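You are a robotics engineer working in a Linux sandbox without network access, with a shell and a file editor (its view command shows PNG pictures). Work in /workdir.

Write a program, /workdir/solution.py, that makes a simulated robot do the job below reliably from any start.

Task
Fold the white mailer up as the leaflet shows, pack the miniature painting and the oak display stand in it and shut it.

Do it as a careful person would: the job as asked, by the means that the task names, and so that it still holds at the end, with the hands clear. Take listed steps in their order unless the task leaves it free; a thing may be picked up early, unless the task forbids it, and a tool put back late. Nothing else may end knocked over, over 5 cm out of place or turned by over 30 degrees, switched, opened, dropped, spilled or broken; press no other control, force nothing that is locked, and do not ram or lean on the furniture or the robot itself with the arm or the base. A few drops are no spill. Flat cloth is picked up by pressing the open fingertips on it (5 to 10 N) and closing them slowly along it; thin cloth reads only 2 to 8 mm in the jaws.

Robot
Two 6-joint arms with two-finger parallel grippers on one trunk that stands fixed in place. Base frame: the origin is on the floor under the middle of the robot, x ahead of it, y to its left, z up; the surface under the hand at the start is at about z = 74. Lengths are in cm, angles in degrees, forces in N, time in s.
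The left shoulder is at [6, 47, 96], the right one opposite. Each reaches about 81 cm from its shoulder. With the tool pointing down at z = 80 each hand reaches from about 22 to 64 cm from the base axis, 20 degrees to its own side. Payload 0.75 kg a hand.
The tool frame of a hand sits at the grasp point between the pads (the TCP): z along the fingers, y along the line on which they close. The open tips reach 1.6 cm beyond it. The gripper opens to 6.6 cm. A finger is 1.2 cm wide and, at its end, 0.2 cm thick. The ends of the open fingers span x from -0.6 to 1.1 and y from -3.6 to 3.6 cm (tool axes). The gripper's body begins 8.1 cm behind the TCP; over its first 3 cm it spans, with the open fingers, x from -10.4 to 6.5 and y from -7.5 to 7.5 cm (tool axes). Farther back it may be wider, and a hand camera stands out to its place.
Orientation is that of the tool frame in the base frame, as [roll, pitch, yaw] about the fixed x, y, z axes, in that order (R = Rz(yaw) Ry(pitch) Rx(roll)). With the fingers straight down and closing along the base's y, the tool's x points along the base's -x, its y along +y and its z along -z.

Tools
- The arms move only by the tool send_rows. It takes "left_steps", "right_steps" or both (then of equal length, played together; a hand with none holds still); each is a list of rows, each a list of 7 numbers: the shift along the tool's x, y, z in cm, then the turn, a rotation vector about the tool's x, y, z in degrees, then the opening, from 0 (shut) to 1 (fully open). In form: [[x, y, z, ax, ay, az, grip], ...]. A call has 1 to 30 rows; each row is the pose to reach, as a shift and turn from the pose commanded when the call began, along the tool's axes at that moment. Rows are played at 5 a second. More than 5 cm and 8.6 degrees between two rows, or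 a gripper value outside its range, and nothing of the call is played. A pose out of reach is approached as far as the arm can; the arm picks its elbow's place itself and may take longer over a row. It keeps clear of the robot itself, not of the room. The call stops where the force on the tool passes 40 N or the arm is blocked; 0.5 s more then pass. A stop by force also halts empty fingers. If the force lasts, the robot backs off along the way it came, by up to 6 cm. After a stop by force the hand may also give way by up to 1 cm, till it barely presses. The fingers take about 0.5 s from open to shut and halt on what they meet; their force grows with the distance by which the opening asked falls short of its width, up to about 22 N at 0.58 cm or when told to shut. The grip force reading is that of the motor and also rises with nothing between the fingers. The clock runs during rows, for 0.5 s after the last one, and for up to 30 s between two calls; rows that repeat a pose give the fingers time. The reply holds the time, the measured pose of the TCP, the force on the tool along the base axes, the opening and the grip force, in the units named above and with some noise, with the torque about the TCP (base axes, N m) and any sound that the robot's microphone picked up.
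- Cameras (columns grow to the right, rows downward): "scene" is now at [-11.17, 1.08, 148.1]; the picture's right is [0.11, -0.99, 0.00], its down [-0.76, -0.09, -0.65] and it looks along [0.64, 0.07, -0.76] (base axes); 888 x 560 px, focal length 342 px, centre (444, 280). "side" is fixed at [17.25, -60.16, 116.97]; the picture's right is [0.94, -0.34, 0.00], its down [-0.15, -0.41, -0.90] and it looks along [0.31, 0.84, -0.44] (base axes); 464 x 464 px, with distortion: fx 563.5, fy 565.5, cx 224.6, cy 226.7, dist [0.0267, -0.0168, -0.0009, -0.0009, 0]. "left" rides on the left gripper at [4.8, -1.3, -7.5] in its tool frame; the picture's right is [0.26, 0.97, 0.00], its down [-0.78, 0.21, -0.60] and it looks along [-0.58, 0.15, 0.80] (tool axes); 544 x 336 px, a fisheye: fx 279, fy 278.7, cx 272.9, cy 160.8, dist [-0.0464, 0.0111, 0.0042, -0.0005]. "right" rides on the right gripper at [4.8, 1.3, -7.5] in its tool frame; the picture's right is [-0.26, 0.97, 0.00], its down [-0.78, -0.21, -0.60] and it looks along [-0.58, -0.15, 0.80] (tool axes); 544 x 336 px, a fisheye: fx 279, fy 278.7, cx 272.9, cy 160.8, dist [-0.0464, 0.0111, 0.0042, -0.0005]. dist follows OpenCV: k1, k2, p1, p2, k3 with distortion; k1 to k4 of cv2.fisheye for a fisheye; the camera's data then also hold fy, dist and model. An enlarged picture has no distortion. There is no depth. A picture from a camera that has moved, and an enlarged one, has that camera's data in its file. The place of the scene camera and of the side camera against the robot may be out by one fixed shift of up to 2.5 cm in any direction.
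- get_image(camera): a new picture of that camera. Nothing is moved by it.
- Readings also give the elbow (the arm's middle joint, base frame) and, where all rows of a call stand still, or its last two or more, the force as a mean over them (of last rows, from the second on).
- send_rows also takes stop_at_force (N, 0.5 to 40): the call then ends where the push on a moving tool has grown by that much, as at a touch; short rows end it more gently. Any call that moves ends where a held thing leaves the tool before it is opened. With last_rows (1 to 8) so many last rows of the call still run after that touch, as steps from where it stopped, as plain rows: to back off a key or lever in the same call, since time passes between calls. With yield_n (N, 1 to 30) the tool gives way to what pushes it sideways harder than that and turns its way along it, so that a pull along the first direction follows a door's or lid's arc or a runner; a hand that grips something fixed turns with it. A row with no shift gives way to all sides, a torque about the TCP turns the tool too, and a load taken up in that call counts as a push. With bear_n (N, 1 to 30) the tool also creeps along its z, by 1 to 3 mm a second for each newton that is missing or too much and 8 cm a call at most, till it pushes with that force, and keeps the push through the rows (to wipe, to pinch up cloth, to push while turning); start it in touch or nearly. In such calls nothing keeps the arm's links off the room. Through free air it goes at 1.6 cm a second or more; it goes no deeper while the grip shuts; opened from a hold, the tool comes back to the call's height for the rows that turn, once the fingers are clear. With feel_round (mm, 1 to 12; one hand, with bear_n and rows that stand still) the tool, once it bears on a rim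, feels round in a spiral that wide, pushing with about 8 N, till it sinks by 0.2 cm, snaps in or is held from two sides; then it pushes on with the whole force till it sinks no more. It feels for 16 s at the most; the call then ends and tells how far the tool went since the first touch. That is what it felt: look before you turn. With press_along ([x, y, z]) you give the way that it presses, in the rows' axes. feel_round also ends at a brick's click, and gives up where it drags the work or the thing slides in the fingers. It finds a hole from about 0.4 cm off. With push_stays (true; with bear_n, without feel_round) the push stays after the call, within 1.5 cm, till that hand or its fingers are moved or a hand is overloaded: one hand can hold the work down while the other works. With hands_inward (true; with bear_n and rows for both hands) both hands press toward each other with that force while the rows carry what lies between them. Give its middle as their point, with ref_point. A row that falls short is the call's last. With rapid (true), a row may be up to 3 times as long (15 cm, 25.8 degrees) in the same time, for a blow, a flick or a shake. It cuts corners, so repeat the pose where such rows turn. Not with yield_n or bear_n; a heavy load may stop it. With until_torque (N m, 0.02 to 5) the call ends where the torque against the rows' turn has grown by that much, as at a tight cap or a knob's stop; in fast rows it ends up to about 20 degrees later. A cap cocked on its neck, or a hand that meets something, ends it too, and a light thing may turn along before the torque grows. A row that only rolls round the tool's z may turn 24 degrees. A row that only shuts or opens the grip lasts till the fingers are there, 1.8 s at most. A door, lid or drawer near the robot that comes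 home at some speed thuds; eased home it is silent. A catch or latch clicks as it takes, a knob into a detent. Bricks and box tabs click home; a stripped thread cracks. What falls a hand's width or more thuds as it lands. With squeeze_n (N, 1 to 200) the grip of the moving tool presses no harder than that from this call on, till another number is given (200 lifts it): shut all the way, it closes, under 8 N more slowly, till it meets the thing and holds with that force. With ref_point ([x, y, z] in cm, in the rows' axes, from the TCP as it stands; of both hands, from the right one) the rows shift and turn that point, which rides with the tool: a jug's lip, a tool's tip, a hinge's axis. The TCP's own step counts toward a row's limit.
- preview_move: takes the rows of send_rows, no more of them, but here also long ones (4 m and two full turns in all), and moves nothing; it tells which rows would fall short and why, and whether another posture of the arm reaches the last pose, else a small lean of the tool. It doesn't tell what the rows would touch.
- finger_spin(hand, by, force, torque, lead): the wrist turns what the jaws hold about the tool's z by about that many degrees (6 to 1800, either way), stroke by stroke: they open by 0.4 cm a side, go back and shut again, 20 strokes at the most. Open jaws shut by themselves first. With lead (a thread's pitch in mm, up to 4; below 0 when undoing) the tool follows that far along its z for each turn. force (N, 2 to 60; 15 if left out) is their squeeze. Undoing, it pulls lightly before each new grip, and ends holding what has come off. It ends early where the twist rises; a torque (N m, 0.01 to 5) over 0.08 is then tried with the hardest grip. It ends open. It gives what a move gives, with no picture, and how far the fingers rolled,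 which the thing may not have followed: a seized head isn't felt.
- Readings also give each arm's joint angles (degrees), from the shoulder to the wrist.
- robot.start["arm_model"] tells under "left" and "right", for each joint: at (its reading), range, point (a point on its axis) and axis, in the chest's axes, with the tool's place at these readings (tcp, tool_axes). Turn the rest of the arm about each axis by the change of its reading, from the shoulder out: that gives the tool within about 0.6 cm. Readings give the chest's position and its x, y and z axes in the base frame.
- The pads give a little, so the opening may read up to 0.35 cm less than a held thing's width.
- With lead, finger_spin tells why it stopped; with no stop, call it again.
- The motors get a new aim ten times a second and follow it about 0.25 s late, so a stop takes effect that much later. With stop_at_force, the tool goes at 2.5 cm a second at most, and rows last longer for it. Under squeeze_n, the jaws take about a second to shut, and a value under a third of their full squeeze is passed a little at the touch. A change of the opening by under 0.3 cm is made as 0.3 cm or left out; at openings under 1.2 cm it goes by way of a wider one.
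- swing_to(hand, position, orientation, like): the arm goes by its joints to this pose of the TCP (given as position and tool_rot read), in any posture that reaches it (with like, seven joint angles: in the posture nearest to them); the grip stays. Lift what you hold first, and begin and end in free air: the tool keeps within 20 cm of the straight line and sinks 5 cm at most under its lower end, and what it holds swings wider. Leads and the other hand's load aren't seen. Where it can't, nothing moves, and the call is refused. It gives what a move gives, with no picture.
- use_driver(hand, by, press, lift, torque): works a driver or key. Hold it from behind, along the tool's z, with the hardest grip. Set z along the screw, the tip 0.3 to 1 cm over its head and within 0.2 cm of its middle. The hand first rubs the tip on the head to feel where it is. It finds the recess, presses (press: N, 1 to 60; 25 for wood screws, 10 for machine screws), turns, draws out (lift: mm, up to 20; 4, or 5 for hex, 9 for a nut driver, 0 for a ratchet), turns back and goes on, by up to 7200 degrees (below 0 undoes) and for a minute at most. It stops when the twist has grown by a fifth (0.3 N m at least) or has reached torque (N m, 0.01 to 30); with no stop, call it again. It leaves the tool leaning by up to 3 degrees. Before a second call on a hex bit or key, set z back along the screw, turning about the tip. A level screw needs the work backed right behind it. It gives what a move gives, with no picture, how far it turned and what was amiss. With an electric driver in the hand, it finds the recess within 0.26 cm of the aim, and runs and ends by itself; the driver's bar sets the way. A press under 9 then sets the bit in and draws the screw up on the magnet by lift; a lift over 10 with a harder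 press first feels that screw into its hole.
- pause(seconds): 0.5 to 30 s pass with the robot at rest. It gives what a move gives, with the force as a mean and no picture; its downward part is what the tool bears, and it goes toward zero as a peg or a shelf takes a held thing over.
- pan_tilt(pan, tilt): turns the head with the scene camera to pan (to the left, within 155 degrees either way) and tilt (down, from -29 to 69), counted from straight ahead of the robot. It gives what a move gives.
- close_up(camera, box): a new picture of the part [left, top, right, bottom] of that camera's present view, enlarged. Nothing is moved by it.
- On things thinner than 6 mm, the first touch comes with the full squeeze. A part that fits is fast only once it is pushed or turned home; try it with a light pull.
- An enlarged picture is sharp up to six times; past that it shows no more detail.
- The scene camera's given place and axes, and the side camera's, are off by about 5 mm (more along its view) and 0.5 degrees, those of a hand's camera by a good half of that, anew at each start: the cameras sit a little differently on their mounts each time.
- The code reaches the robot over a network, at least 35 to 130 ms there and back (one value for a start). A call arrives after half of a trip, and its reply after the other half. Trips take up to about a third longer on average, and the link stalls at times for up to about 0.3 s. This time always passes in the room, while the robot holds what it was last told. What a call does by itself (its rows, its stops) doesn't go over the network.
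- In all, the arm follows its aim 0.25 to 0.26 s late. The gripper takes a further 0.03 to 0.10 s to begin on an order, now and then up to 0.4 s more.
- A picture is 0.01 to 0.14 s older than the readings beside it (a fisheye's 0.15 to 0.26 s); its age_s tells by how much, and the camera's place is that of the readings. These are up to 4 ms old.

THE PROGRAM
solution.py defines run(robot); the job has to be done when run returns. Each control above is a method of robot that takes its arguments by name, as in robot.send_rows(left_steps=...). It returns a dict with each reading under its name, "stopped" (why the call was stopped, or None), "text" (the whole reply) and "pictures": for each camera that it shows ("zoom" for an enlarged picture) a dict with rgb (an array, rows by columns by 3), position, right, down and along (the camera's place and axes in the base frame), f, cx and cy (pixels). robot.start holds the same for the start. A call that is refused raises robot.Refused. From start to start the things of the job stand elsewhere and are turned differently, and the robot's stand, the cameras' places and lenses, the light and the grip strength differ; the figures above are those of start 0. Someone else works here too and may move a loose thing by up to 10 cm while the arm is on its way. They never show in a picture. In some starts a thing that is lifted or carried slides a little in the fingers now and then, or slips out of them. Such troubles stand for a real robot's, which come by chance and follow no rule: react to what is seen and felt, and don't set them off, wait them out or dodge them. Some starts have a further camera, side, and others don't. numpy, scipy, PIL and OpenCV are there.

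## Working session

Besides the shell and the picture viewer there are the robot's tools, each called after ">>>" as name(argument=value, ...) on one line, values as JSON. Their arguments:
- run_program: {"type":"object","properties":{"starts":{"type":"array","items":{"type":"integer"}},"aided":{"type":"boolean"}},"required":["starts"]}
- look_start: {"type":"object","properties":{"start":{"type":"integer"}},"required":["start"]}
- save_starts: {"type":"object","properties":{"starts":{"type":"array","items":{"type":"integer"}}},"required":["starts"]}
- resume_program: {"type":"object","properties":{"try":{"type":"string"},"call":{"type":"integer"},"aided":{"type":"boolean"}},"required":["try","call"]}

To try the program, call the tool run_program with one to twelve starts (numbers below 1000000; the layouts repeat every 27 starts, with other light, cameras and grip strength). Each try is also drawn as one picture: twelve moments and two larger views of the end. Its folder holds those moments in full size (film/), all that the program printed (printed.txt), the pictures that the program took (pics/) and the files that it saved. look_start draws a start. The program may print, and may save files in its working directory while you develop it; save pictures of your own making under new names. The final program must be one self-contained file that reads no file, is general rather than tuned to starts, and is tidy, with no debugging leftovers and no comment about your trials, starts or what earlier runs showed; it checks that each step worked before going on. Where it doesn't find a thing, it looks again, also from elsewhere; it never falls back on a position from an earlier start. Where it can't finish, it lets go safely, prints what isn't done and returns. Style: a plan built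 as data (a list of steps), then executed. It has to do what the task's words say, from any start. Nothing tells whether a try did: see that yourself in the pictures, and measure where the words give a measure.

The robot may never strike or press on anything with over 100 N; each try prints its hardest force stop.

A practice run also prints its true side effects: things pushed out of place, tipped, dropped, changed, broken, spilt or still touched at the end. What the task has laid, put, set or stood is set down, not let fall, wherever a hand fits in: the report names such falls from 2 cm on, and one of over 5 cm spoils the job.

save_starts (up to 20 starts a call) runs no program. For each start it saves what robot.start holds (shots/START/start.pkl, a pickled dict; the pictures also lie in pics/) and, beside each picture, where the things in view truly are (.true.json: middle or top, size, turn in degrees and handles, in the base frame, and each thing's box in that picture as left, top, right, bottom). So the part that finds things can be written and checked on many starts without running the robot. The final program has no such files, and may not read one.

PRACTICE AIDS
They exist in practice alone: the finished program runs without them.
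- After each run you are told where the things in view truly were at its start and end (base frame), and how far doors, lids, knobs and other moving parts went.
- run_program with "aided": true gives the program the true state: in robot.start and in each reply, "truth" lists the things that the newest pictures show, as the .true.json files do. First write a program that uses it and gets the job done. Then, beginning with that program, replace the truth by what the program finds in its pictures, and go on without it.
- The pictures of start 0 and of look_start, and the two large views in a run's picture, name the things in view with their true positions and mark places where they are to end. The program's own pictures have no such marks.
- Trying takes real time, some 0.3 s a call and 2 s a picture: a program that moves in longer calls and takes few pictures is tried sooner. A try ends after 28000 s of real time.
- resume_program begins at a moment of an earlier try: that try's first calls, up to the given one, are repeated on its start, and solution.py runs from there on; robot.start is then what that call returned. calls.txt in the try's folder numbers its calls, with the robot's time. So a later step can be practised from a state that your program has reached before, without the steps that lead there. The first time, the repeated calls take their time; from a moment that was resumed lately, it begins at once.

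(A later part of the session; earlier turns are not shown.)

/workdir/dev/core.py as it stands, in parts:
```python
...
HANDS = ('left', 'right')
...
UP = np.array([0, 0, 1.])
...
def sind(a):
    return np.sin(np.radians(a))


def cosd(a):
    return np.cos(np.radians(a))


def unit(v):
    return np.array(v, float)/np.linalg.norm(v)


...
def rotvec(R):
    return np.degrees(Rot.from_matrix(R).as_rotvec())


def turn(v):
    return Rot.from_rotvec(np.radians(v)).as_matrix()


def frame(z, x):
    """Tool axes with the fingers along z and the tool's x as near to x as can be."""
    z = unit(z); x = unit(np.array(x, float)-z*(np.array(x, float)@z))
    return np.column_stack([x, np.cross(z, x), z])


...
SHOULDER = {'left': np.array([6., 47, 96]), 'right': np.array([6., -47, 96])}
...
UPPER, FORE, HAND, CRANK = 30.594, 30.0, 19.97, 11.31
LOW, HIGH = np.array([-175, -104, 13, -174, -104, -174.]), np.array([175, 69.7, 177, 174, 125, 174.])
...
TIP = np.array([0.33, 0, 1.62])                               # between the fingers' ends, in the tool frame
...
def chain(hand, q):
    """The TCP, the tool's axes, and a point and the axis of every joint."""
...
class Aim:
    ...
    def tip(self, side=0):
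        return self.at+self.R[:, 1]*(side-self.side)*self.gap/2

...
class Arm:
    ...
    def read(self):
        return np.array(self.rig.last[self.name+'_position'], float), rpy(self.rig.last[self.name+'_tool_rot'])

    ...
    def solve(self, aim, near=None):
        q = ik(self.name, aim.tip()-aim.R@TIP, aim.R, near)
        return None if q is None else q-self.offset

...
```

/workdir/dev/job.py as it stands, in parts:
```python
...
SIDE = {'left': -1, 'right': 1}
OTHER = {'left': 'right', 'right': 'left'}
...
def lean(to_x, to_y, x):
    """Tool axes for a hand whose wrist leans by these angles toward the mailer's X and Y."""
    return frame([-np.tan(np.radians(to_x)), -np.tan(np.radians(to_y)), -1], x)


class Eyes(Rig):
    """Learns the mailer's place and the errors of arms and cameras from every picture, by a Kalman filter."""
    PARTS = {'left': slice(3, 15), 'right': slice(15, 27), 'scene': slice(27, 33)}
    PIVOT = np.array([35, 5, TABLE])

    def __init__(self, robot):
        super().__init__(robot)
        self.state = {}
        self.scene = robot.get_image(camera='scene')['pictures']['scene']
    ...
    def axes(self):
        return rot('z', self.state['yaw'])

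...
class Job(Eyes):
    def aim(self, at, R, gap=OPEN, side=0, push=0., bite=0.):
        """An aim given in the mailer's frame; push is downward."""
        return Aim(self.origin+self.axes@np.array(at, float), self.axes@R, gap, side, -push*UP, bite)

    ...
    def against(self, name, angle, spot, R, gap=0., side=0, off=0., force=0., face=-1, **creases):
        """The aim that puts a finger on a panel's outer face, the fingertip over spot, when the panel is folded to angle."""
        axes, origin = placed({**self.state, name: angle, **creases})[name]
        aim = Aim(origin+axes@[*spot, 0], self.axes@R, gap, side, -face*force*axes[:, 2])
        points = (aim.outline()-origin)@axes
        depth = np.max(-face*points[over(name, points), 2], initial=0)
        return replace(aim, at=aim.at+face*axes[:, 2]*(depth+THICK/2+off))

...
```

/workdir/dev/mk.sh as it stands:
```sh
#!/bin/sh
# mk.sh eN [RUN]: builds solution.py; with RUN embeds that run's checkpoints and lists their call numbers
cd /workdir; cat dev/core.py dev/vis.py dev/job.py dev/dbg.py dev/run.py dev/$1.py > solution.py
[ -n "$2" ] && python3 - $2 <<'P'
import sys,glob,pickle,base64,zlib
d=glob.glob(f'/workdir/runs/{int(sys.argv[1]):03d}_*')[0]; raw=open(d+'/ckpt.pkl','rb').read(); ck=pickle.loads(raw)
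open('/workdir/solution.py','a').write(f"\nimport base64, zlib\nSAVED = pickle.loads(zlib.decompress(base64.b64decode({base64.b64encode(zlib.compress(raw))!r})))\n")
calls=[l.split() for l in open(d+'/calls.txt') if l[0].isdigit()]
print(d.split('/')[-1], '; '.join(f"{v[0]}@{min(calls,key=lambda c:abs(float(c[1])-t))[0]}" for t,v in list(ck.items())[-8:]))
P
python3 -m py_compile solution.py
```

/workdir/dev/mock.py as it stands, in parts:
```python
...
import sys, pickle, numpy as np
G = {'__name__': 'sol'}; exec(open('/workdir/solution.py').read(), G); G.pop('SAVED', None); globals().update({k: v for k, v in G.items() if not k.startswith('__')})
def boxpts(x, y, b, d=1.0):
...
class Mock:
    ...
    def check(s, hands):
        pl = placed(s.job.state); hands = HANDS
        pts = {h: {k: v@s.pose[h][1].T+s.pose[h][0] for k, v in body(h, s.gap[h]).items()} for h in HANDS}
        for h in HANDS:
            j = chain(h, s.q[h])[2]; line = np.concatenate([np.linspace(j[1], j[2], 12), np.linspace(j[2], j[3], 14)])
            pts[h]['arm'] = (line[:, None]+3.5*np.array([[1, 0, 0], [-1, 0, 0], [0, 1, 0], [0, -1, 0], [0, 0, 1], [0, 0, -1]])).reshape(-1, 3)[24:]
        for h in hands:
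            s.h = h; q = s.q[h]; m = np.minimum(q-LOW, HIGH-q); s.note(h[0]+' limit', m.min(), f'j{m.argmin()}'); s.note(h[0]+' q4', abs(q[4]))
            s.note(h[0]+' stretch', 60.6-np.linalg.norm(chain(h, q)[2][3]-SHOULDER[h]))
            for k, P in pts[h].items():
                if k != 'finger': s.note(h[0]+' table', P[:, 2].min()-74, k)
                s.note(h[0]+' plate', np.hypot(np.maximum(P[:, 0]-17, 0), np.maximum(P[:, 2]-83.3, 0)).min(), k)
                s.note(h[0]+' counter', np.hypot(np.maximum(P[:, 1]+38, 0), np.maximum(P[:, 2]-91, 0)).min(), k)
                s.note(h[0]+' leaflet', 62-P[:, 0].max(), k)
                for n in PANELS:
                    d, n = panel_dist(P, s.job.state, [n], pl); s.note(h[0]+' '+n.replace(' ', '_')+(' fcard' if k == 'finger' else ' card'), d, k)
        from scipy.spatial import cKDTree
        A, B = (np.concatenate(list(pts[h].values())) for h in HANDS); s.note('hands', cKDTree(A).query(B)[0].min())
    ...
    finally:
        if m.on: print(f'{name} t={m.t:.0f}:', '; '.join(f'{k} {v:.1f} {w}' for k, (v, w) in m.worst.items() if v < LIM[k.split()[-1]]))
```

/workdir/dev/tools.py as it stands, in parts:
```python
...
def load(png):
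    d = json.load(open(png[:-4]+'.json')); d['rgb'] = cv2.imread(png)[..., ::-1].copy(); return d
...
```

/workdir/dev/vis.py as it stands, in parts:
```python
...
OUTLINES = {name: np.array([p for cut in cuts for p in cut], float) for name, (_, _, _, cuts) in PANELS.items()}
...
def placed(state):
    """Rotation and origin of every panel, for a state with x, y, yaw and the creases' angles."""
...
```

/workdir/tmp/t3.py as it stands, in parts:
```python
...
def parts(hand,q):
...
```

>>> resume_program(try="031_start4", call=85, aided=true)

```text
start 4: the program ran to its end; ended at 357 s after 95 calls; force stops 0; side effects: mailer is still touched; picture: runs/033_start4/film.png
truly, at the start (base frame, cm): white mailer middle [36.2, 12.9, 74.1], turned -126.0 degrees; miniature painting middle [35.5, 42.6, 74.9], turned -35.0 degrees; white mailer inside top [36.5, 12.7, 74.3], turned -126.0 degrees; oak display stand middle [43.8, -13.6, 74.8], turned -30.0 degrees; white mailer right wall top middle [27.1, 0.2, 74.1], turned to 0.0 degrees (shut 90.0, open 0.0); white mailer right outer wall middle [29.0, 2.9, 74.1], turned to -0.0 degrees (shut 90.0, open 0.0); white mailer right inner wall middle [25.2, -2.4, 74.1], turned to 0.0 degrees (shut 90.0, open 0.0); white mailer right back ear middle [36.4, -1.4, 74.1], turned to 0.0 degrees (shut 90.0, open 0.0); white mailer right front ear middle [22.6, 8.5, 74.1], turned to -0.0 degrees (shut 90.0, open 0.0); white mailer right lid wing middle [44.1, -5.5, 74.1], turned to 0.0 degrees (shut 90.0, open 0.0); white mailer back wall middle [43.2, 7.9, 74.1], turned to -0.0 degrees (shut 90.0, open 0.0); white mailer front wall middle [29.2, 17.9, 74.1], turned to 0.0 degrees (shut 90.0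, open 0.0); white mailer lid middle [50.1, 3.0, 74.1], turned to -0.0 degrees (shut 90.0, open 0.0); white mailer left front ear middle [36.0, 27.2, 74.1], turned to -0.0 degrees (shut 90.0, open 0.0); white mailer left inner wall middle [47.2, 28.2, 74.1], turned to 0.0 degrees (shut 90.0, open 0.0); white mailer left wall top middle [45.3, 25.6, 74.1], turned to 0.0 degrees (shut 90.0, open 0.0)
truly, at the end (base frame, cm): white mailer middle [36.3, 2.7, 74.1], turned -87.0 degrees; miniature painting middle [35.5, 42.6, 74.9], turned -35.0 degrees; white mailer inside top [36.7, 2.7, 74.3], turned -87.0 degrees; oak display stand middle [48.0, -27.3, 74.8], turned 1.0 degrees; white mailer left outer wall middle [35.6, 14.9, 74.2], turned to 0.0 degrees (shut 90.0, open 0.0); white mailer left back ear middle [42.1, 14.5, 76.8], turned to 0.4 degrees (shut 90.0, open 0.0); white mailer front wall middle [28.1, 2.2, 75.6], turned to 30.6 degrees (shut 90.0, open 0.0); white mailer back wall middle [42.8, 3.0, 77.0], turned to 72.5 degrees (shut 90.0, open 0.0); white mailer right front ear middle [28.9, -9.3, 75.6], turned to 0.0 degrees (shut 90.0, open 0.0); white mailer left wall top middle [35.4, 18.2, 74.2], turned to 0.4 degrees (shut 90.0, open 0.0); white mailer left front ear middle [27.6, 13.7, 75.6], turned to 0.0 degrees (shut 90.0, open 0.0); white mailer left inner wall middle [35.2, 21.2, 75.3], turned to 22.5 degrees (shut 90.0, open 0.0); white mailer left lid wing middle [45.1, 13.4, 85.0], turned to 18.7 degrees (shut 90.0, open 0.0); white mailer lid middle [46.2, 3.2, 84.7], turned to -9.8 degrees (shut 90.0, open 0.0); white mailer right outer wall middle [37.0, -9.6, 74.2], turned to 0.1 degrees (shut 90.0, open 0.0); white mailer right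 wall top middle [37.2, -12.9, 74.2], turned to 0.0 degrees (shut 90.0, open 0.0)
truly, parts that move: white mailer right wall top turns from 90 (shut) to 0 (open) degrees: 0 at the start, 0 to 0.1 on the way, 0 at the end; white mailer right outer wall turns from 90 (shut) to 0 (open) degrees: -0 at the start, -0 to 0.4 on the way, 0.1 at the end; white mailer right inner wall turns from 90 (shut) to 0 (open) degrees: 0 at the start, 0 to 22.8 on the way, 22.7 at the end; white mailer right back ear turns from 90 (shut) to 0 (open) degrees: 0 at the start, 0 to 0.1 on the way, 0 at the end; white mailer right front ear turns from 90 (shut) to 0 (open) degrees: -0 at the start, -0 to -0 on the way, 0 at the end; white mailer right lid wing turns from 90 (shut) to 0 (open) degrees: 0 at the start, 0 to 0 on the way, 0 at the end; white mailer back wall turns from 90 (shut) to 0 (open) degrees: -0 at the start, -0 to 130.5 on the way, 72.5 at the end; white mailer front wall turns from 90 (shut) to 0 (open) degrees: 0 at the start, 0 to 66.8 on the way, 30.6 at the end
1 -68.66]  96/119
track l: [-13.99  14.53   0.69] miss0.1 gap 6.57 g0 F[-5. -7.  7.] box 33.1,9.3,-69 LlidW=17 f=31
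track l: [-12.26  14.65   0.42] miss0.1 gap 6.57 g0 F[-7. -7.  6.] box 33.1,9.3,-69 LlidW=17 f=31
track l: [-10.52  14.57   0.29] miss0.2 gap 6.57 g0 F[-7. -6.  7.] box 33.1,9.3,-69 LlidW=18 f=31
track l: [-9.07 14.64  0.26] miss0.1 gap 6.57 g0 F[-8. -8.  7.] box 33.1,9.3,-69 LlidW=26 f=31
track l: [-8.88 14.6   1.25] miss0.4 gap 6.59 g1 F[  5.   7. -15.] box 33.1,9.3,-69 LlidW=28 b=6 f=31
track l: [-7.77 15.1   2.06] miss0.8 gap 6.59 g2 F[ -8.   0. -12.] box 33.5,9.2,-71 LlidW=34 b=10 f=31 lid=3
half l: [-7.62  9.99  6.1 ] miss0.8 gap 6.59 g1 F[ 0. 11. -6.] box 33.5,9.2,-72 LlidW=28 b=56 f=31 lid=3
over l: [-7.56  4.7   6.78] miss0.7 gap 6.59 g1 F[-1.  7.  6.] r: [ 2.19 -2.15  0.28] miss0.4 gap 0.0 g9 F[ 5. -3. 16.] box 33.5,9.2,-71 Lin=22 LlidW=21 b=104 f=31
out l: [-16.34  11.55   9.33] miss0.5 gap 6.57 g0 F[ 6.  8. -9.] box 33.4,9.2,-71 Lin=22 LlidW=19 b=57 f=31
look scene [ 0.04 -0.06 -0.03  0.02  0.01  0.12] [ 33.73   9.52 -71.4 ] back=59~1 lid=-2~1 left back ear=-1~1 left wing=18~1 245/376
   box 33.4,9.2,-71 Lin=22 LlidW=19 Rin=23 b=57
== drag3
look scene [ 0.06 -0.06 -0.03  0.01  0.02  0.1 ] [ 36.62   2.94 -88.65]  191/382
   box 36.3,2.6,-88 Lin=22 LlidW=19 Rin=23
== backover
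near l: [-8.07  9.9   3.17] miss0.1 gap 0.0 g12 F[ -7. -17.   8.] box 36.3,2.6,-88 Lin=22 LlidW=19 b=52 f=31
over l: [-8.14  3.51  3.67] miss0.8 gap 0.0 g12 F[ 4. 21. -0.] box 36.2,2.6,-87 LbE=1 Lin=22 LlidW=19 b=120 f=31 lid=-4
firm l: [-8.09  3.27  3.35] miss1.7 gap 0.0 g13 F[-4. 16. 17.] r: [ 1.81 -3.09  0.25] miss0.2 gap 0.0 g12 F[ 3. -2. 13.] box 36.2,2.6,-87 LbE=1 Lin=22 LlidW=19 b=126 f=31 lid=-14
back l: [-7.91  7.97  4.02] miss0.2 gap 0.0 g12 F[ -5. -16.   6.] box 36.1,2.6,-87 Lin=22 LlidW=19 b=73 f=31 lid=-10
look scene [-0.01 -0.08 -0.02  0.01  0.01  0.06] [ 36.57   3.1  -86.86] back=74~1 lid=-10~1 front=30~0 left back ear=0~1 left wing=18~1 right wing=2~2 244/387
   box 36.2,2.7,-87 Lin=22 LlidW=19 Rin=23
== frontover
  ! ["right hand out of reach, approached as far as the arm can: row 3 (row 3: the arm would meet the robot's body; short by 0.6 cm and 0.0 degrees)"]
near r: [  5.43 -13.18  -0.07] miss0.0 gap 0.0 g20 F[19. -9. 25.] box 36.3,2.7,-87 Lin=22 LlidW=19 b=72 f=31 lid=-10
  ! ["right hand out of reach, approached as far as the arm can: row 1 (row 1: the arm would meet the robot's body; short by 1.6 cm and 1.0 degrees)"]
FAILED out of reach
```

View /workdir/runs/033_start4/film.png

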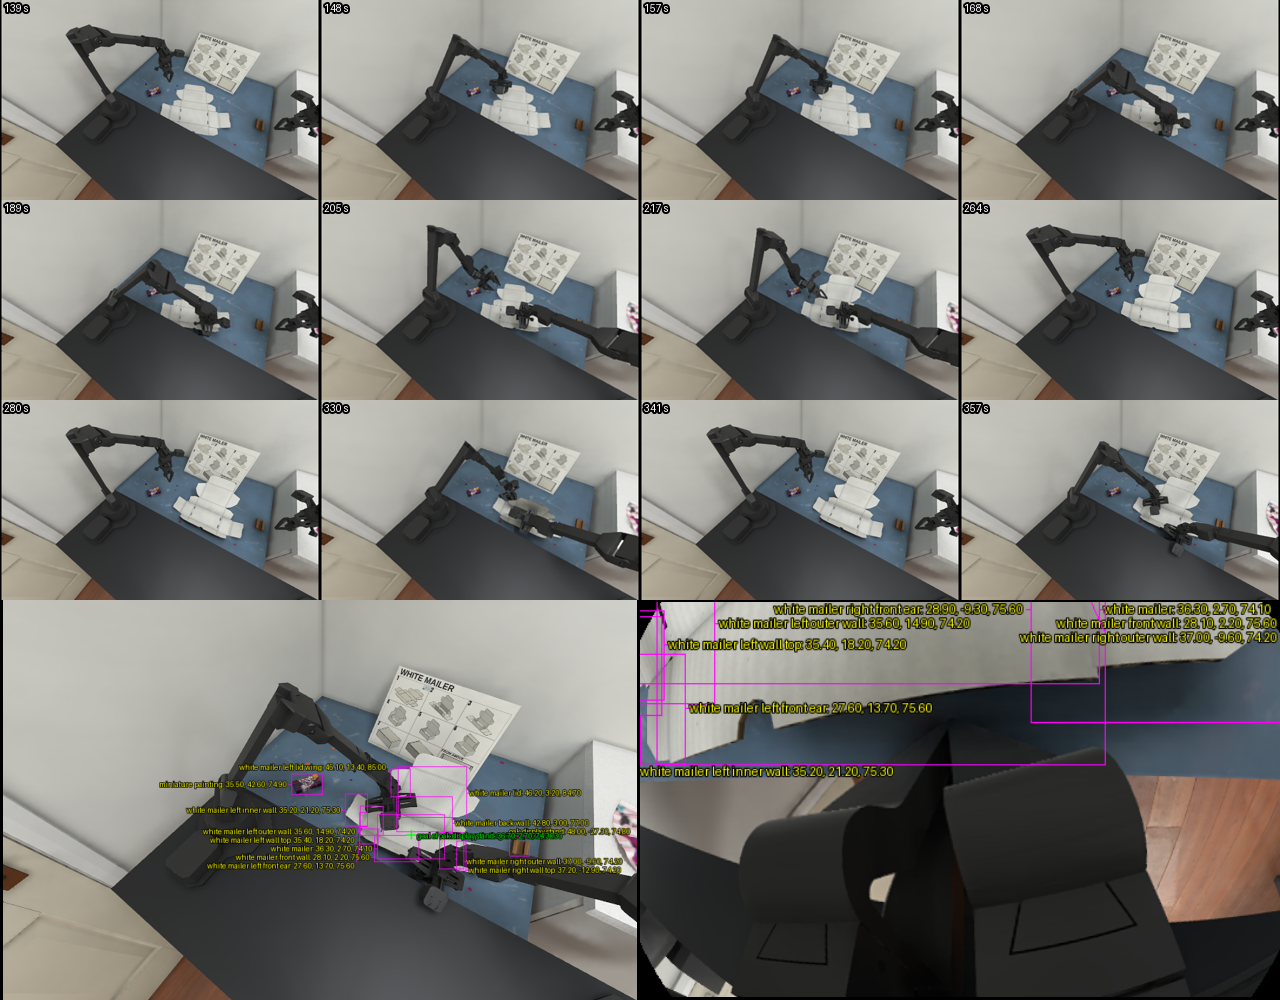

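```bash
cd /workdir && head -30 runs/033_start4/printed.txt | cut -c1-220
```

```text
resumed after drag2 140.2 140.2
== wing
look left [ 0.11 -0.07 -0.    0.04  0.08  0.05] [ 32.94   9.37 -68.75] left wing=1~2 177/368
down l: [-7.9  17.53  0.37] miss0.1 gap 5.73 g0 F[-8. -6.  9.] box 32.7,9.2,-69 Lin=23 Rin=23
close l: [-8.22 17.63  0.33] miss0.4 gap 4.84 g10 F[-16. -11.  24.] box 32.7,9.2,-69 Lin=23 Rin=23
roll l: [-8.13 17.71  0.52] miss0.4 gap 4.73 g9 F[-20. -10.  23.] box 32.7,9.2,-69 Lin=23 LlidW=44 Rin=23
back l: [-7.73 17.79  0.38] miss0.2 gap 5.75 g1 F[9. 8. 1.] box 32.8,9.1,-69 Lin=23 LlidW=17 Rin=23
   box 32.8,9.1,-69 Lin=23 LlidW=17 Rin=23
== front
look left [-0.09  0.35  0.01  0.07  0.25  0.71] [ 33.09   8.98 -69.46] front=-1~1 112/189
down l: [ 4.27 -5.21  0.45] miss0.3 gap 6.59 g0 F[ 4. -1.  4.] box 32.8,9.1,-69 Lin=23 Rin=23
close l: [ 4.21 -5.32  0.39] miss0.2 gap 6.26 g10 F[14. -3. 11.] box 32.7,9.0,-69 Lin=23 Rin=23
roll l: [ 3.91 -5.8   0.38] miss0.5 gap 4.58 g0 F[-13.  -9.  16.] box 32.8,9.2,-69 Rin=23 f=11
back l: [ 4.17 -5.37  0.36] miss0.2 gap 6.55 g0 F[11. -0.  9.] box 33.1,9.2,-69 Lin=23 Rin=23 f=11
close l: [ 4.13 -5.57  0.39] miss0.3 gap 5.47 g10 F[ 1. -3.  7.] box 33.0,9.2,-69 Lin=22 Rin=23 f=11
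roll l: [ 4.13 -5.37  0.56] miss0.3 gap 5.25 g6 F[-17. -10.  15.] box 33.1,9.2,-69 Rin=23 f=67
back l: [ 4.04 -5.25  0.4 ] miss0.1 gap 6.54 g0 F[ 7.  0. 13.] box 33.1,9.3,-69 Lin=22 Rin=23 f=31
look scene [-0.44 -0.49  0.01  0.05 -0.06 -0.78] [ 33.46   9.45 -68.65] front=31~0 left wing=13~1 265/410
   box 33.1,9.3,-69 Lin=22 LlidW=17 Rin=23
== fork
look left [ 0.19  0.16  0.08  0.09 -0.47 -0.  ] [ 33.48   9.41 -68.66]  96/119
track l: [-13.99  14.53   0.69] miss0.1 gap 6.57 g0 F[-5. -7.  7.] box 33.1,9.3,-69 LlidW=17 f=31
track l: [-12.26  14.65   0.42] miss0.1 gap 6.57 g0 F[-7. -7.  6.] box 33.1,9.3,-69 LlidW=17 f=31
track l: [-10.52  14.57   0.29] miss0.2 gap 6.57 g0 F[-7. -6.  7.] box 33.1,9.3,-69 LlidW=18 f=31
track l: [-9.07 14.64  0.26] miss0.1 gap 6.57 g0 F[-8. -8.  7.] box 33.1,9.3,-69 LlidW=26 f=31
track l: [-8.88 14.6   1.25] miss0.4 gap 6.59 g1 F[  5.   7. -15.] box 33.1,9.3,-69 LlidW=28 b=6 f=31
track l: [-7.77 15.1   2.06] miss0.8 gap 6.59 g2 F[ -8.   0. -12.] box 33.5,9.2,-71 LlidW=34 b=10 f=31 lid=3
half l: [-7.62  9.99  6.1 ] miss0.8 gap 6.59 g1 F[ 0. 11. -6.] box 33.5,9.2,-72 LlidW=28 b=56 f=31 lid=3
over l: [-7.56  4.7   6.78] miss0.7 gap 6.59 g1 F[-1.  7.  6.] r: [ 2.19 -2.15  0.28] miss0.4 gap 0.0 g9 F[ 5. -3. 16.] box 33.5,9.2,-71 Lin=22 LlidW=21 b=104 f=31
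out l: [-16.34  11.55   9.33] miss0.5 gap 6.57 g0 F[ 6.  8. -9.] box 33.4,9.2,-71 Lin=22 LlidW=19 b=57 f=31
```

```bash
cd /workdir && ls runs/033_start4/film runs/033_start4/pics | head -80; python3 - <<'P'
import cv2,glob
fs=sorted(glob.glob('/workdir/runs/033_start4/film/*.png'))
im=cv2.imread(fs[9]); print(im.shape, fs[9])
cv2.imwrite('/workdir/tmp/a.png',cv2.resize(im[150:400,400:800],None,fx=3,fy=3,interpolation=cv2.INTER_CUBIC))
P
```

```text
runs/033_start4/film:
00_139s.png
01_148s.png
02_157s.png
03_168s.png
04_189s.png
05_205s.png
06_217s.png
07_264s.png
08_280s.png
09_330s.png
10_341s.png
11_357s.png

runs/033_start4/pics:
108_scene.json
108_scene.png
111_left.json
111_left.png
122_scene.json
122_scene.png
126_left.json
126_left.png
142_zoom.json
142_zoom.png
144_scene.json
144_scene.png
150_left.json
150_left.png
170_zoom.json
170_zoom.png
172_scene.json
172_scene.png
182_zoom.json
182_zoom.png
184_scene.json
184_scene.png
202_zoom.json
202_zoom.png
204_scene.json
204_scene.png
212_scene.json
212_scene.png
213_zoom.json
213_zoom.png
(400, 640, 3) /workdir/runs/033_start4/film/09_330s.png
```

View /workdir/tmp/a.png

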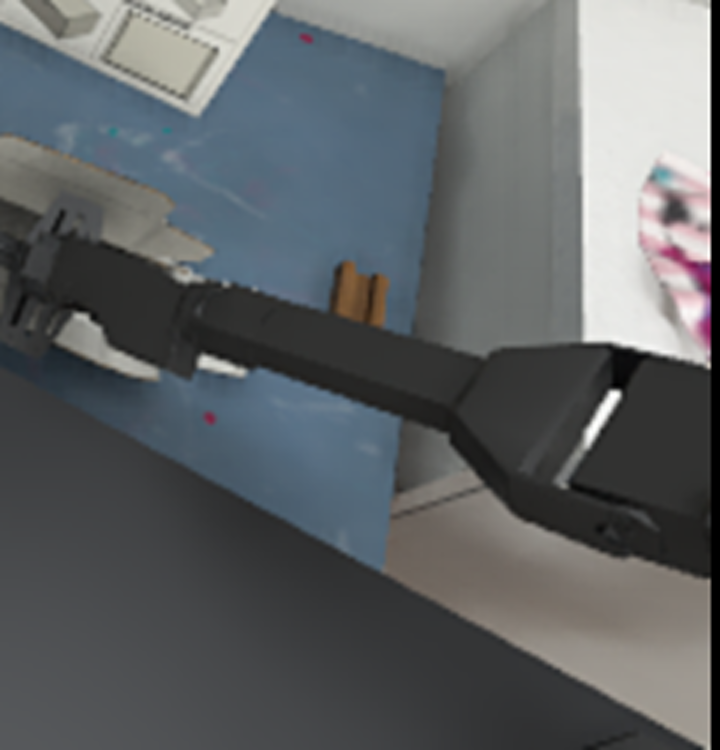

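```bash
cd /workdir
cat > dev/opt.py <<'E'
"""Fast clearance scores and a small optimiser for hand poses. exec this; j is a Job on an ideal arm."""
import sys, pickle, numpy as np
G = {'__name__': 'sol'}; exec(''.join(open(f'/workdir/dev/{n}.py').read() for n in ('core', 'vis', 'job', 'dbg')), G); globals().update({k: v for k, v in G.items() if not k.startswith('__')})
from scipy.spatial import cKDTree, ConvexHull
class _R:
    start = pickle.load(open('/workdir/shots/4/start.pkl', 'rb'))
    def get_image(s, camera): return s.start
j = Job(_R())
def shell(x, y, b, d=1.1):
    ax = [np.linspace(u, v, max(2, int(abs(v-u)/d)+2)) for u, v in (x, y, b)]; idx = np.stack(np.meshgrid(*[np.arange(len(a)) for a in ax], indexing='ij'), -1).reshape(-1, 3)
    idx = idx[((idx == 0) | (idx == [len(a)-1 for a in ax])).any(1)]; g = np.column_stack([a[i] for a, i in zip(ax, idx.T)]); g[:, 2] = 1.62-g[:, 2]; return g
BODY = {h: dict(rail=shell((-3.2, 3.2), (-7.5, 7.5), (8.8, 11.8)), d405=shell((-10.4, -3), (-2.5, 2.5), (11, 15.5), 1.4), cam=shell((3, 6.5), (-3, .5) if h == 'left' else (-.5, 3), (9, 11)),
                wrist=shell((-2.8, 2.8), (-2.8, 2.8), (11.8, 24), 1.9)) for h in HANDS}
_F = np.array([(x, s, s*y, 1.62-b) for b in np.arange(0, 8.9, 0.4) for c in [min(b, 5.7)] for s in (-1, 1) for x in np.linspace(-0.19-0.32*c, 0.85+0.19*c, 3) for y in (0.08*c, 0.1+0.45*c)])
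def cloud(h, aim, q):
    p = aim.tip()-aim.R@TIP; parts = dict(finger=np.column_stack([_F[:, 0], _F[:, 1]*aim.gap/2+_F[:, 2], _F[:, 3]]), **BODY[h]); parts = {k: v@aim.R.T+p for k, v in parts.items()}
    if q is not None:
        jt = chain(h, q)[2]; line = np.concatenate([np.linspace(jt[1], jt[2], 8)[4:], np.linspace(jt[2], jt[3], 10)])
        parts['arm'] = (line[:, None]+3.5*np.array([[1, 0, 0], [-1, 0, 0], [0, 1, 0], [0, -1, 0], [0, 0, 1], [0, 0, -1]])).reshape(-1, 3)
    return np.concatenate(list(parts.values())), np.concatenate([[k]*len(v) for k, v in parts.items()])
HULL = {n: ConvexHull(o).equations for n, o in OUTLINES.items()}
NEED = dict(limit=10, q4=18, stretch=3.5, table=1.5, plate=2.5, counter=2.5, leaflet=2, card=1.5, fcard=0.5, hands=3.)
def margins(h, aim, state, other=None, touch=(), stand=()):
    """name: (clearance, needed, part)"""
    q = j.arms[h].solve(aim); out = {}
    d = np.linalg.norm(aim.tip()-aim.R@TIP-HAND*aim.R[:, 2]-SHOULDER[h]); out['stretch'] = (60.6-d, NEED['stretch'], '')
    if q is not None:
        m = np.minimum(q-LOW, HIGH-q); out['limit'] = (m.min(), NEED['limit'], f'j{m.argmin()}'); out['q4'] = (q[4], NEED['q4'], '')
    P, part = cloud(h, aim, q); fing = part == 'finger'
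    def put(name, dist, need, mask=None):
        if mask is not None: dist = np.where(mask, dist, 99)
        i = dist.argmin(); out[name] = (dist[i], need, part[i])
    put('table', P[:, 2]-74, NEED['table'], ~fing)
    for name, a, b in (('plate', P[:, 0]-17, P[:, 2]-83.3), ('counter', P[:, 1]+38, P[:, 2]-91)):
        put(name, np.hypot(np.maximum(a, 0), np.maximum(b, 0))+np.minimum(np.maximum(a, b), 0), NEED[name])
    put('leaflet', 62-P[:, 0], NEED['leaflet'])
    for n, (R, p) in placed(state).items():
        b = (P-p)@R; side = (b[:, :2]@HULL[n][:, :2].T+HULL[n][:, 2]).max(1); dist = np.hypot(np.maximum(side, 0), b[:, 2])-0.15
        for k in ('rail', 'd405', 'cam', 'wrist', 'finger'):        # a part that passes through a panel
            m = (part == k) & (side < 0) & (np.abs(b[:, 2]) < 2.5)
            if m.any() and b[m, 2].min() < 0 < b[m, 2].max() and not (k == 'finger' and aim.gap > 0.5):
                i = np.nonzero(m)[0][np.abs(b[m, 2]).argmin()]; dist[i] = -min(-b[m, 2].min(), b[m, 2].max(), -side[m].min())
        put(n, dist, NEED['card'], ~fing)
        if n not in touch: put(n+'/f', dist, NEED['fcard'], fing)
    if other is not None: put('hands', other.query(P, distance_upper_bound=6)[0].clip(0, 6), NEED['hands'])
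    return out
def tree(h, aim): return cKDTree(cloud(h, aim, j.arms[h].solve(aim))[0])
def cost(out): return sum(max(0, 1-v/need)**2*(3 if k.endswith('/f') and 0 else 1) for k, (v, need, _) in out.items())
def path_cost(h, aims, other=None, touch=(), states=({},)):
    return sum(cost(margins(h, a, {**j.state, **s, **(a.note or {})}, other, touch)) for a in aims for s in states)/len(aims)
def show(h, aims, other=None, touch=(), states=({},)):
    for a in aims:
        q = j.arms[h].solve(a); worst = {}
        for s in states:
            for k, v in margins(h, a, {**j.state, **s, **(a.note or {})}, other, touch).items():
                if v[0] < v[1]*0.8 and v[0] < worst.get(k, (99,))[0]: worst[k] = v
        print(' '.join(f'{v:.0f}' for v in (a.note or {}).values()), (j.axes.T@(a.at-j.origin)).round(1), None if q is None else q.round(), '; '.join(f'{k} {v:.1f} {w}' for k, (v, _, w) in worst.items()))
def cem(f, x0, sigma, n=24, iters=25, seed=0):
    rng = np.random.default_rng(seed); x = np.array(x0, float); s = np.ones(len(x))*sigma; best = (f(x), x.copy())
    for _ in range(iters):
        xs = np.vstack([x+s*rng.standard_normal((n, len(x))), best[1]]); c = np.array([f(v) for v in xs[:-1]]+[best[0]]); top = np.argsort(c)[:n//4]
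        best = (c[top[0]], xs[top[0]]); s = 0.7*s+0.3*np.sqrt(((xs[top]-x)**2).mean(0)); x = xs[top].mean(0)
    return best
E
cat > tmp/t1.py <<'E'
exec(open('/workdir/dev/opt.py').read())
import time
j.state=dict(x=36.5,y=3,yaw=-90,front=80,back=80,lid=-10,**{'left inner':23,'right inner':23,'left wing':19})
def pose(s,tx,ty,spin):
    z=unit([-s*np.tan(np.radians(tx)),-np.tan(np.radians(ty)),-1]); R0=turn(np.degrees(np.arccos(-z[2]))*unit(np.cross(-UP,z)+1e-9))
    return R0@frame(-UP,[s*cosd(spin),sind(spin),0])
G['pose']=pose
hand=sys.argv[1]; s=SIDE[hand]; which=sys.argv[2]; e=1 if which=='back' else -1
name=f'{hand} {which} ear'
if which=='front': j.state[f'{hand} back ear']=85
hold=j.aim([-s*4,-1,0.3],pose(-s,20,-8,-60),0); show(OTHER[hand],[hold],touch=('floor',)); other=tree(OTHER[hand],hold)
def aims(v):
    keys=[(a,(s*(8.99+3.3),e*(5.65+1.6)),pose(s,*v[3*i:3*i+3])) for i,a in enumerate((0,70,150))]
    return [replace(j.against(name,a,*spot_R(keys,a)),note={name:a}) for a in (-5,25,55,85,115,150)]
def spot_R(keys,angle):
    at=np.interp(angle,[k[0] for k in keys],range(len(keys))); i=min(int(at),len(keys)-2); (_,a,A),(_,b,B)=keys[i:i+2]
    return np.array(a)+(at-i)*(np.array(b)-a), A@turn((at-i)*rotvec(A.T@B))
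states=({},{'lid':0,'back':85,'front':86})
def f(v):
    A=aims(v); c=path_cost(hand,A,other,(name,),states)
    for a,w in zip(A,(0.01,0.01,0.02,0.05,0.1,0.2)):
        R,p=placed({**j.state,**a.note})[name]; c+=w*(abs((a.at-p)@R[:,2])-0.5)**2
    V=np.reshape(v,(3,3)); return c+1e-5*np.sum(np.diff(V,axis=0)**2)
for spin in map(float,sys.argv[3:]):
    t=time.time(); c,v=cem(f,[35,0,spin,30,-15*(e>0),spin,15,-25*(e>0),spin],14,iters=16); print(hand,which,round(c,3),v.round(),round(time.time()-t)); show(hand,aims(v),other,(name,),states)
E
(python3 tmp/t1.py right back 0 90 -90 > tmp/o1 2>&1 &  python3 tmp/t1.py left back 0 90 -90 > tmp/o2 2>&1; wait); cat tmp/o1 tmp/o2
```

```text
 [-4.  -1.   0.3] [ 51.  36. 102.  17.  23.   6.] front 1.0 cam; lid 1.1 d405; left front ear 1.1 cam
right back 0.804 [ 43.   8. -13.  43. -28. -48.  13. -28. -30.] 19
-5 [12.2  7.6  1.4] [ 30.  46.  90.  63.  46. -94.] right wing 1.0 d405
25 [12.4  5.5  1.8] [  33.   39.  104.   83.   34. -103.] 
55 [11.4  3.6  2.1] [  40.   35.  114.  120.   23. -124.] 
85 [9.7 2.7 2.3] [  48.   34.  113.  149.   11. -145.] q4 10.8 
115 [8.1 2.7 2.3] [ 54.  35. 105. -43.   7.  43.] q4 7.4 ; right wing 0.7 rail
150 [6.4 3.8 2.1] [ 58.  41.  91. -38.  28.  29.] front 0.6 rail; hands 1.9 rail; lid 0.6 rail; right front ear 1.0 cam; right wing -0.3 rail
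right back 0.261 [ 46.  -5. 141.  29. -43. 100.  23. -30.  91.] 16
-5 [12.1  8.7  1.2] [31. 44. 98. 79. 36. 93.] 
25 [12.6  6.   1.7] [ 38.  36. 113. 119.  22.  67.] 
55 [11.8  3.9  2.1] [  51.   34.  118. -160.   19.   11.] 
85 [9.8 2.7 2.3] [  58.   35.  113. -117.   21.  -18.] front 0.9 rail; right front ear 0.9 rail
115 [7.9 2.8 2.3] [ 58.  36. 107. -94.  16. -38.] 
150 [6.4 3.9 2.1] [ 57.  38. 100. -56.  15. -73.] hands 1.6 rail; right wing 1.2 cam
right back 0.641 [  51.   12.  -77.   41.  -22.  -97.   12.  -29. -115.] 16
-5 [12.1  7.8  1.4] [ 27.  49.  89.  72.  52. -38.] table 0.9 rail; right wing 0.8 rail
25 [12.5  5.6  1.8] [ 31.  41. 103.  84.  39. -46.] right wing 0.6 rail
55 [11.4  3.7  2.1] [ 39.  36. 112. 106.  24. -58.] right inner 1.0 rail
85 [9.7 2.7 2.3] [ 47.  34. 112. 129.   9. -69.] q4 9.5 
115 [7.8 2.9 2.3] [ 54.  35. 104. -46.   8. 115.] q4 8.0 ; right wing 0.6 d405
150 [6.3 3.9 2.1] [ 58.  41.  91. -40.  28. 115.] hands 2.1 rail; right front ear 1.2 rail; right wing 0.1 d405
 [ 4.  -1.   0.3] [55. 42. 89. 10. 29. 17.] front 1.0 cam; lid 1.1 d405; right front ear 1.1 cam
left back 1.106 [ 46.  26.  -3.  41. -17. -46.   0. -35. -87.] 19
-5 [-12.2   7.    1.5] [  21.   49.   86.   56.   65. -100.] 
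25 [-12.2   5.1   1.9] [  23.   40.  103.   68.   49. -101.] 
55 [-11.2   3.5   2.2] [  30.   33.  116.   91.   32. -105.] left wing 1.1 d405
85 [-9.7  2.7  2.3] [  41.   29.  121.  124.   14. -116.] q4 14.0 ; left wing 0.7 d405
115 [-8.   2.8  2.3] [ 52.  30. 115. -87.  11. 115.] q4 10.5 ; front 0.9 cam; left front ear 0.6 cam; left wing 0.8 d405
150 [-6.4  3.9  2.1] [ 59.  38.  99. -55.  37. 100.] front 0.1 cam; hands 0.3 rail; lid 0.6 d405; tuck 0.6 d405; left wing 1.1 d405
left back 0.452 [ 50.  16. 103.  32. -36.  91.  26. -35.  88.] 17
-5 [-12.1   8.    1.4] [ 20.  47.  94.  67.  57. 139.] table 1.1 rail
25 [-12.7   6.1   1.7] [ 26.  36. 112.  84.  36. 124.] left wing 0.5 rail
55 [-11.9   4.    2.1] [ 38.  30. 125. 145.  18.  72.] 
85 [-9.7  2.7  2.3] [  49.   30.  125. -158.   19.   25.] 
115 [-7.9  2.8  2.3] [  52.   31.  120. -142.   16.   11.] 
150 [-6.4  3.9  2.1] [  53.   33.  115. -121.   14.   -8.] q4 13.6 ; left front ear 0.7 d405; hands 1.8 rail; left wing 0.5 cam
left back 0.29 [  49.    1.  -49.   36.  -18.  -84.   40.  -29. -120.] 17
-5 [-12.1   8.5   1.3] [ 22.  43. 101.  76.  47. -80.] left wing 1.1 rail
25 [-12.5   5.7   1.8] [ 25.  36. 113.  88.  37. -80.] left wing 0.8 rail
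55 [-11.5   3.7   2.1] [ 32.  31. 119. 100.  25. -74.] left wing 1.2 rail
85 [-9.6  2.7  2.3] [ 38.  30. 120. 114.  18. -71.] 
115 [-7.8  2.9  2.3] [ 41.  32. 120. 132.  18. -73.] 
150 [-6.4  3.9  2.1] [ 43.  34. 118. 149.  18. -73.] lid 0.8 rail; left wing 0.4 rail
```

```bash
cd /workdir && python3 - <<'P'
s=open('dev/job.py').read()
s=s.replace('''class Eyes(Rig):''','''def pose(s, outward, backward, spin):
    """Tool axes for a hand that leans toward side s and toward the lid; spin turns the tool's x from that side toward the lid."""
    z = lean(s*outward, backward, X)[:, 2]
    return turn(np.degrees(np.arccos(-z[2]))*unit(np.cross(-UP, z)+1e-9))@frame(-UP, [s*cosd(spin), sind(spin), 0])


class Eyes(Rig):''')
open('dev/job.py','w').write(s)
s=open('dev/opt.py').read()
s=s.replace('''    return sum(cost(margins''','''    qs = [q for q in (j.arms[h].solve(a) for a in aims) if q is not None]
    return 1e-4*np.sum(np.maximum(np.abs(np.diff(qs, axis=0))-35, 0)**2)*(len(qs) > 1)+sum(cost(margins''')
s+='''
def spot_R(keys, angle):
    at = np.interp(angle, [k[0] for k in keys], range(len(keys))); i = min(int(at), len(keys)-2); (_, a, A), (_, b, B) = keys[i:i+2]
    return np.array(a)+(at-i)*(np.array(b)-a), A@turn((at-i)*rotvec(A.T@B))
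'''
open('dev/opt.py','w').write(s)
P
cat > tmp/t1.py <<'E'
exec(open('/workdir/dev/opt.py').read())
import time
hand=sys.argv[1]; s=SIDE[hand]; which=sys.argv[2]; e=1 if which=='back' else -1; lid=float(sys.argv[3])
j.state=dict(x=36.5,y=3,yaw=-90,front=82,back=80,lid=lid,**{'left inner':23,'right inner':23,'left wing':19})
name=f'{hand} {which} ear'
if which=='front': j.state[f'{hand} back ear']=85
hold=j.aim([-s*5,-0.5,0.3],pose(-s,20,0,0),0); show(OTHER[hand],[hold],touch=('floor',)); other=tree(OTHER[hand],hold)
def aims(v):
    keys=[(a,(s*(8.99+3.3),e*(5.65+1.6)),pose(s,*v[3*i:3*i+3])) for i,a in enumerate((0,70,150))]
    return [replace(j.against(name,a,*spot_R(keys,a)),note={name:a}) for a in (-8,25,55,85,115,150)]
states=({},{'lid':lid+8,'back':85,'front':86})
def f(v):
    A=aims(v); c=path_cost(hand,A,other,(name,),states)
    for a,w in zip(A,(0.01,0.01,0.02,0.05,0.1,0.2)):
        R,p=placed({**j.state,**a.note})[name]; c+=w*(abs((a.at-p)@R[:,2])-0.5)**2
    V=np.reshape(v,(3,3)); return c+2e-5*np.sum(np.diff(V,axis=0)**2)
for spin in map(float,sys.argv[4:]):
    t=time.time(); c,v=cem(f,[25,0,spin,15,-10*(e>0),spin,10,-15*(e>0),spin],12,iters=20); print(hand,which,round(c,3),v.round(),round(time.time()-t)); show(hand,aims(v),other,(name,),states)
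E
(python3 tmp/t1.py right back -35 0 90 -90 > tmp/o1 2>&1 &  python3 tmp/t1.py left back -35 0 90 -90 > tmp/o2 2>&1; wait); cat tmp/o1 tmp/o2
```

```text
 [-5.  -0.5  0.3] [ 47.  37.  99.  26.  32. -64.] left wing 0.1 rail
right back 0.046 [ 47.   8. -14.  43.  -8. -38.  40. -17. -54.] 21
-8 [12.   7.9  1.4] [ 29.  47.  90.  68.  47. -98.] 
25 [12.3  5.3  1.8] [ 32.  41. 101.  76.  40. -98.] 
55 [11.2  3.5  2.2] [ 36.  38. 106.  84.  32. -94.] 
85 [9.7 2.7 2.3] [ 40.  36. 108.  90.  26. -90.] 
115 [8.1 2.8 2.3] [ 43.  37. 106.  93.  21. -86.] 
150 [6.4 3.8 2.1] [ 46.  39. 103.  92.  16. -77.] 
right back 1.151 [ 29. -18.  79.  19. -16. 100.  26. -19.  93.] 22
-8 [11.7 10.3  0.9] [  39.   41.   96.   42.   16. -167.] limit 6.7 j5; right wing -1.5 rail; right wing/f 0.3 finger
25 [13.2  7.2  1.5] [  41.   36.  103.   32.   15. -165.] 
55 [12.2  4.2  2. ] [  46.   34.  104.   11.   17. -150.] 
85 [9.9 2.7 2.3] [  50.   34.  102.    3.   19. -141.] 
115 [8.  2.8 2.3] [  51.   36.  100.    4.   16. -138.] 
150 [6.4 3.8 2.1] [  51.   38.   98.    7.   13. -138.] q4 13.4 ; hands 2.3 rail
right back 0.118 [  48.    7.  -45.   39.  -11.  -84.   43.  -17. -117.] 22
-8 [11.9  8.6  1.3] [ 28.  48.  89.  70.  47. -69.] 
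25 [12.5  5.6  1.8] [ 32.  41. 102.  79.  38. -65.] 
55 [11.3  3.6  2.1] [ 37.  37. 108.  86.  28. -53.] 
85 [9.6 2.7 2.3] [ 42.  36. 108.  89.  22. -40.] 
115 [7.9 2.9 2.3] [ 43.  37. 106.  95.  20. -33.] 
150 [6.4 3.9 2.1] [ 44.  39. 103. 100.  19. -23.] 
 [ 5.  -0.5  0.3] [ 52.  44.  85.  21.  37. -53.] right wing 0.8 rail
left back 0.183 [ 49.   7. -11.  30. -11. -36.  34. -21. -61.] 22
-8 [-12.    8.    1.4] [  22.   44.   99.   72.   50. -113.] 
25 [-12.4   5.5   1.8] [  26.   36.  109.   75.   39. -108.] 
55 [-11.6   3.8   2.1] [ 33.  31. 114.  72.  26. -91.] left wing 1.1 d405
85 [-9.8  2.7  2.3] [ 38.  30. 114.  68.  18. -74.] 
115 [-8.1  2.8  2.3] [ 41.  31. 114.  81.  14. -76.] q4 14.1 
150 [-6.4  3.8  2.1] [ 43.  33. 112.  98.  11. -80.] q4 10.6 ; left wing 0.8 d405
left back 1.538 [ 36. -14.  37.  11. -28. 122.  18. -33.  83.] 23
-8 [-11.6  11.    0.8] [  29.   39.  103.   71.   25. -160.] left inner 1.0 rail; left wing -0.3 rail
25 [-13.    6.7   1.6] [  35.   32.  111.   44.   17. -163.] left wing -0.8 rail
55 [-12.3   4.2   2. ] [  45.   29.  114.  -24.   13. -127.] q4 13.2 
85 [-10.6   2.8   2.3] [ 52.  29. 116. -61.  16. -97.] 
115 [-8.   2.8  2.3] [ 54.  31. 113. -67.  16. -74.] hands 1.7 rail
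150 [-6.4  3.9  2.1] [ 54.  34. 110. -78.  16. -45.] hands 1.2 rail
left back 0.556 [ 51.   7. -76.  27. -13. -78.  13. -24. -72.] 23
-8 [-12.    8.3   1.3] [ 21.  45.  98.  74.  51. -51.] table 0.7 rail; left wing 0.7 rail
25 [-12.6   5.8   1.8] [ 25.  37. 108.  74.  39. -51.] left wing 1.0 rail
55 [-11.6   3.8   2.1] [ 34.  31. 114.  67.  23. -39.] left wing 1.1 d405
85 [-9.8  2.7  2.3] [ 42.  29. 113.  37.  14.  -6.] q4 14.0 ; left wing 0.8 d405
115 [-8.1  2.8  2.3] [ 47.  31. 109.  -4.  14.  35.] q4 14.3 ; hands 2.1 rail
150 [-6.4  3.8  2.1] [ 52.  34. 103. -30.  22.  60.] hands 0.6 rail
```

```bash
cd /workdir && (python3 tmp/t1.py right front -35 0 90 > tmp/o1 2>&1 &  python3 tmp/t1.py left front -35 0 90 > tmp/o2 2>&1; wait); cat tmp/o1 tmp/o2
cat > tmp/t2.py <<'E'
import sys; sys.argv=['',sys.argv[1],'back','-30']
exec(open('/workdir/tmp/t1.py').read())
show(hand,aims([48,8,-14,44,-8,-40,46,-19,-65]),other,(name,),states)
E
python3 tmp/t2.py left; python3 tmp/t2.py right
```

```text
 [-5.  -0.5  0.3] [ 47.  37.  99.  26.  32. -64.] left wing 0.1 rail
right front 0.021 [41. -6.  8. 43. -4. 10. 42. 11.  9.] 22
-8 [12.  -7.9  1.5] [  49.   29.  127.  117.   24. -160.] 
25 [12.4 -5.4  1.8] [  45.   30.  124.  108.   26. -155.] 
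55 [11.3 -3.5  2.1] [  43.   32.  119.  101.   27. -150.] 
85 [ 9.8 -2.7  2.2] [  43.   34.  114.   92.   29. -140.] 
115 [ 8.1 -2.7  2.2] [  44.   36.  108.   81.   32. -127.] 
150 [ 6.3 -3.9  2. ] [  45.   38.  103.   74.   36. -116.] 
right front 0.054 [13. -0. 88. 23. -3. 81. 31.  6. 82.] 24
-8 [12.  -8.1  1.4] [  56.   30.  109.   14.   30. -133.] 
25 [12.8 -6.1  1.7] [  53.   29.  111.   21.   27. -140.] 
55 [11.8 -3.8  2. ] [  50.   30.  109.   28.   25. -147.] 
85 [ 9.6 -2.6  2.2] [  49.   33.  105.   35.   26. -152.] 
115 [ 8.  -2.7  2.2] [  49.   35.  102.   42.   29. -158.] 
150 [ 6.4 -3.7  2. ] [  49.   37.  101.   50.   32. -164.] 
 [ 5.  -0.5  0.3] [ 52.  44.  85.  21.  37. -53.] right wing 0.8 rail
left front 0.027 [38. -4. 10. 40. -5. 10. 41. 11.  6.] 23
-8 [-12.   -8.    1.4] [  42.   25.  135.  110.   26. -163.] 
25 [-12.4  -5.5   1.8] [  38.   26.  132.  102.   28. -158.] 
55 [-11.3  -3.5   2.1] [  37.   27.  127.   97.   29. -153.] 
85 [-9.8 -2.7  2.2] [  37.   29.  122.   89.   30. -144.] 
115 [-8.1 -2.7  2.2] [  37.   32.  117.   80.   34. -130.] 
150 [-6.3 -3.9  2. ] [  39.   34.  113.   75.   38. -121.] 
left front 0.075 [  6.  -3.  89.  21. -10.  87.  29.   8.  76.] 25
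-8 [-12.   -8.    1.4] [  55.   25.  118.    2.   30. -126.] 
25 [-12.7  -6.1   1.7] [  51.   23.  121.    8.   23. -134.] 
55 [-11.8  -3.8   2. ] [  48.   24.  121.   20.   17. -148.] 
85 [-9.7 -2.7  2.2] [  46.   26.  117.   35.   19. -160.] 
115 [-8.2 -2.6  2.2] [  44.   29.  113.   43.   27. -164.] 
150 [-6.4 -3.7  2. ] [  43.   32.  109.   51.   34. -165.] 
 [ 5.  -0.5  0.3] [ 52.  44.  85.  21.  37. -53.] right wing 0.6 rail
-8 [-12.    7.9   1.4] [  22.   44.   98.   70.   50. -108.] 
25 [-12.3   5.3   1.8] [  24.   38.  108.   78.   44. -108.] 
55 [-11.2   3.5   2.2] [  28.   35.  115.   88.   36. -104.] 
85 [-9.7  2.7  2.3] [  32.   33.  117.   97.   32. -101.] left wing 0.7 d405
115 [-8.   2.8  2.3] [ 35.  34. 117. 106.  30. -99.] left inner 1.2 rail; left wing 0.2 d405
150 [-6.4  3.8  2.1] [ 37.  36. 115. 115.  27. -96.] left inner 1.2 rail; left wing -0.8 d405
 [-5.  -0.5  0.3] [ 47.  37.  99.  26.  32. -64.] left wing 0.0 rail
-8 [12.   7.9  1.4] [  29.   47.   91.   70.   47. -100.] 
25 [12.3  5.3  1.8] [  31.   41.  101.   79.   40. -100.] 
55 [11.2  3.5  2.2] [ 36.  38. 107.  87.  33. -96.] 
85 [9.7 2.7 2.3] [ 40.  37. 108.  95.  27. -92.] 
115 [8.  2.8 2.3] [ 42.  38. 108. 104.  25. -90.] right inner 1.2 rail; right wing 0.8 d405
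150 [6.4 3.8 2.1] [ 44.  40. 105. 112.  22. -87.] right inner 1.2 rail; right wing 0.0 d405
```

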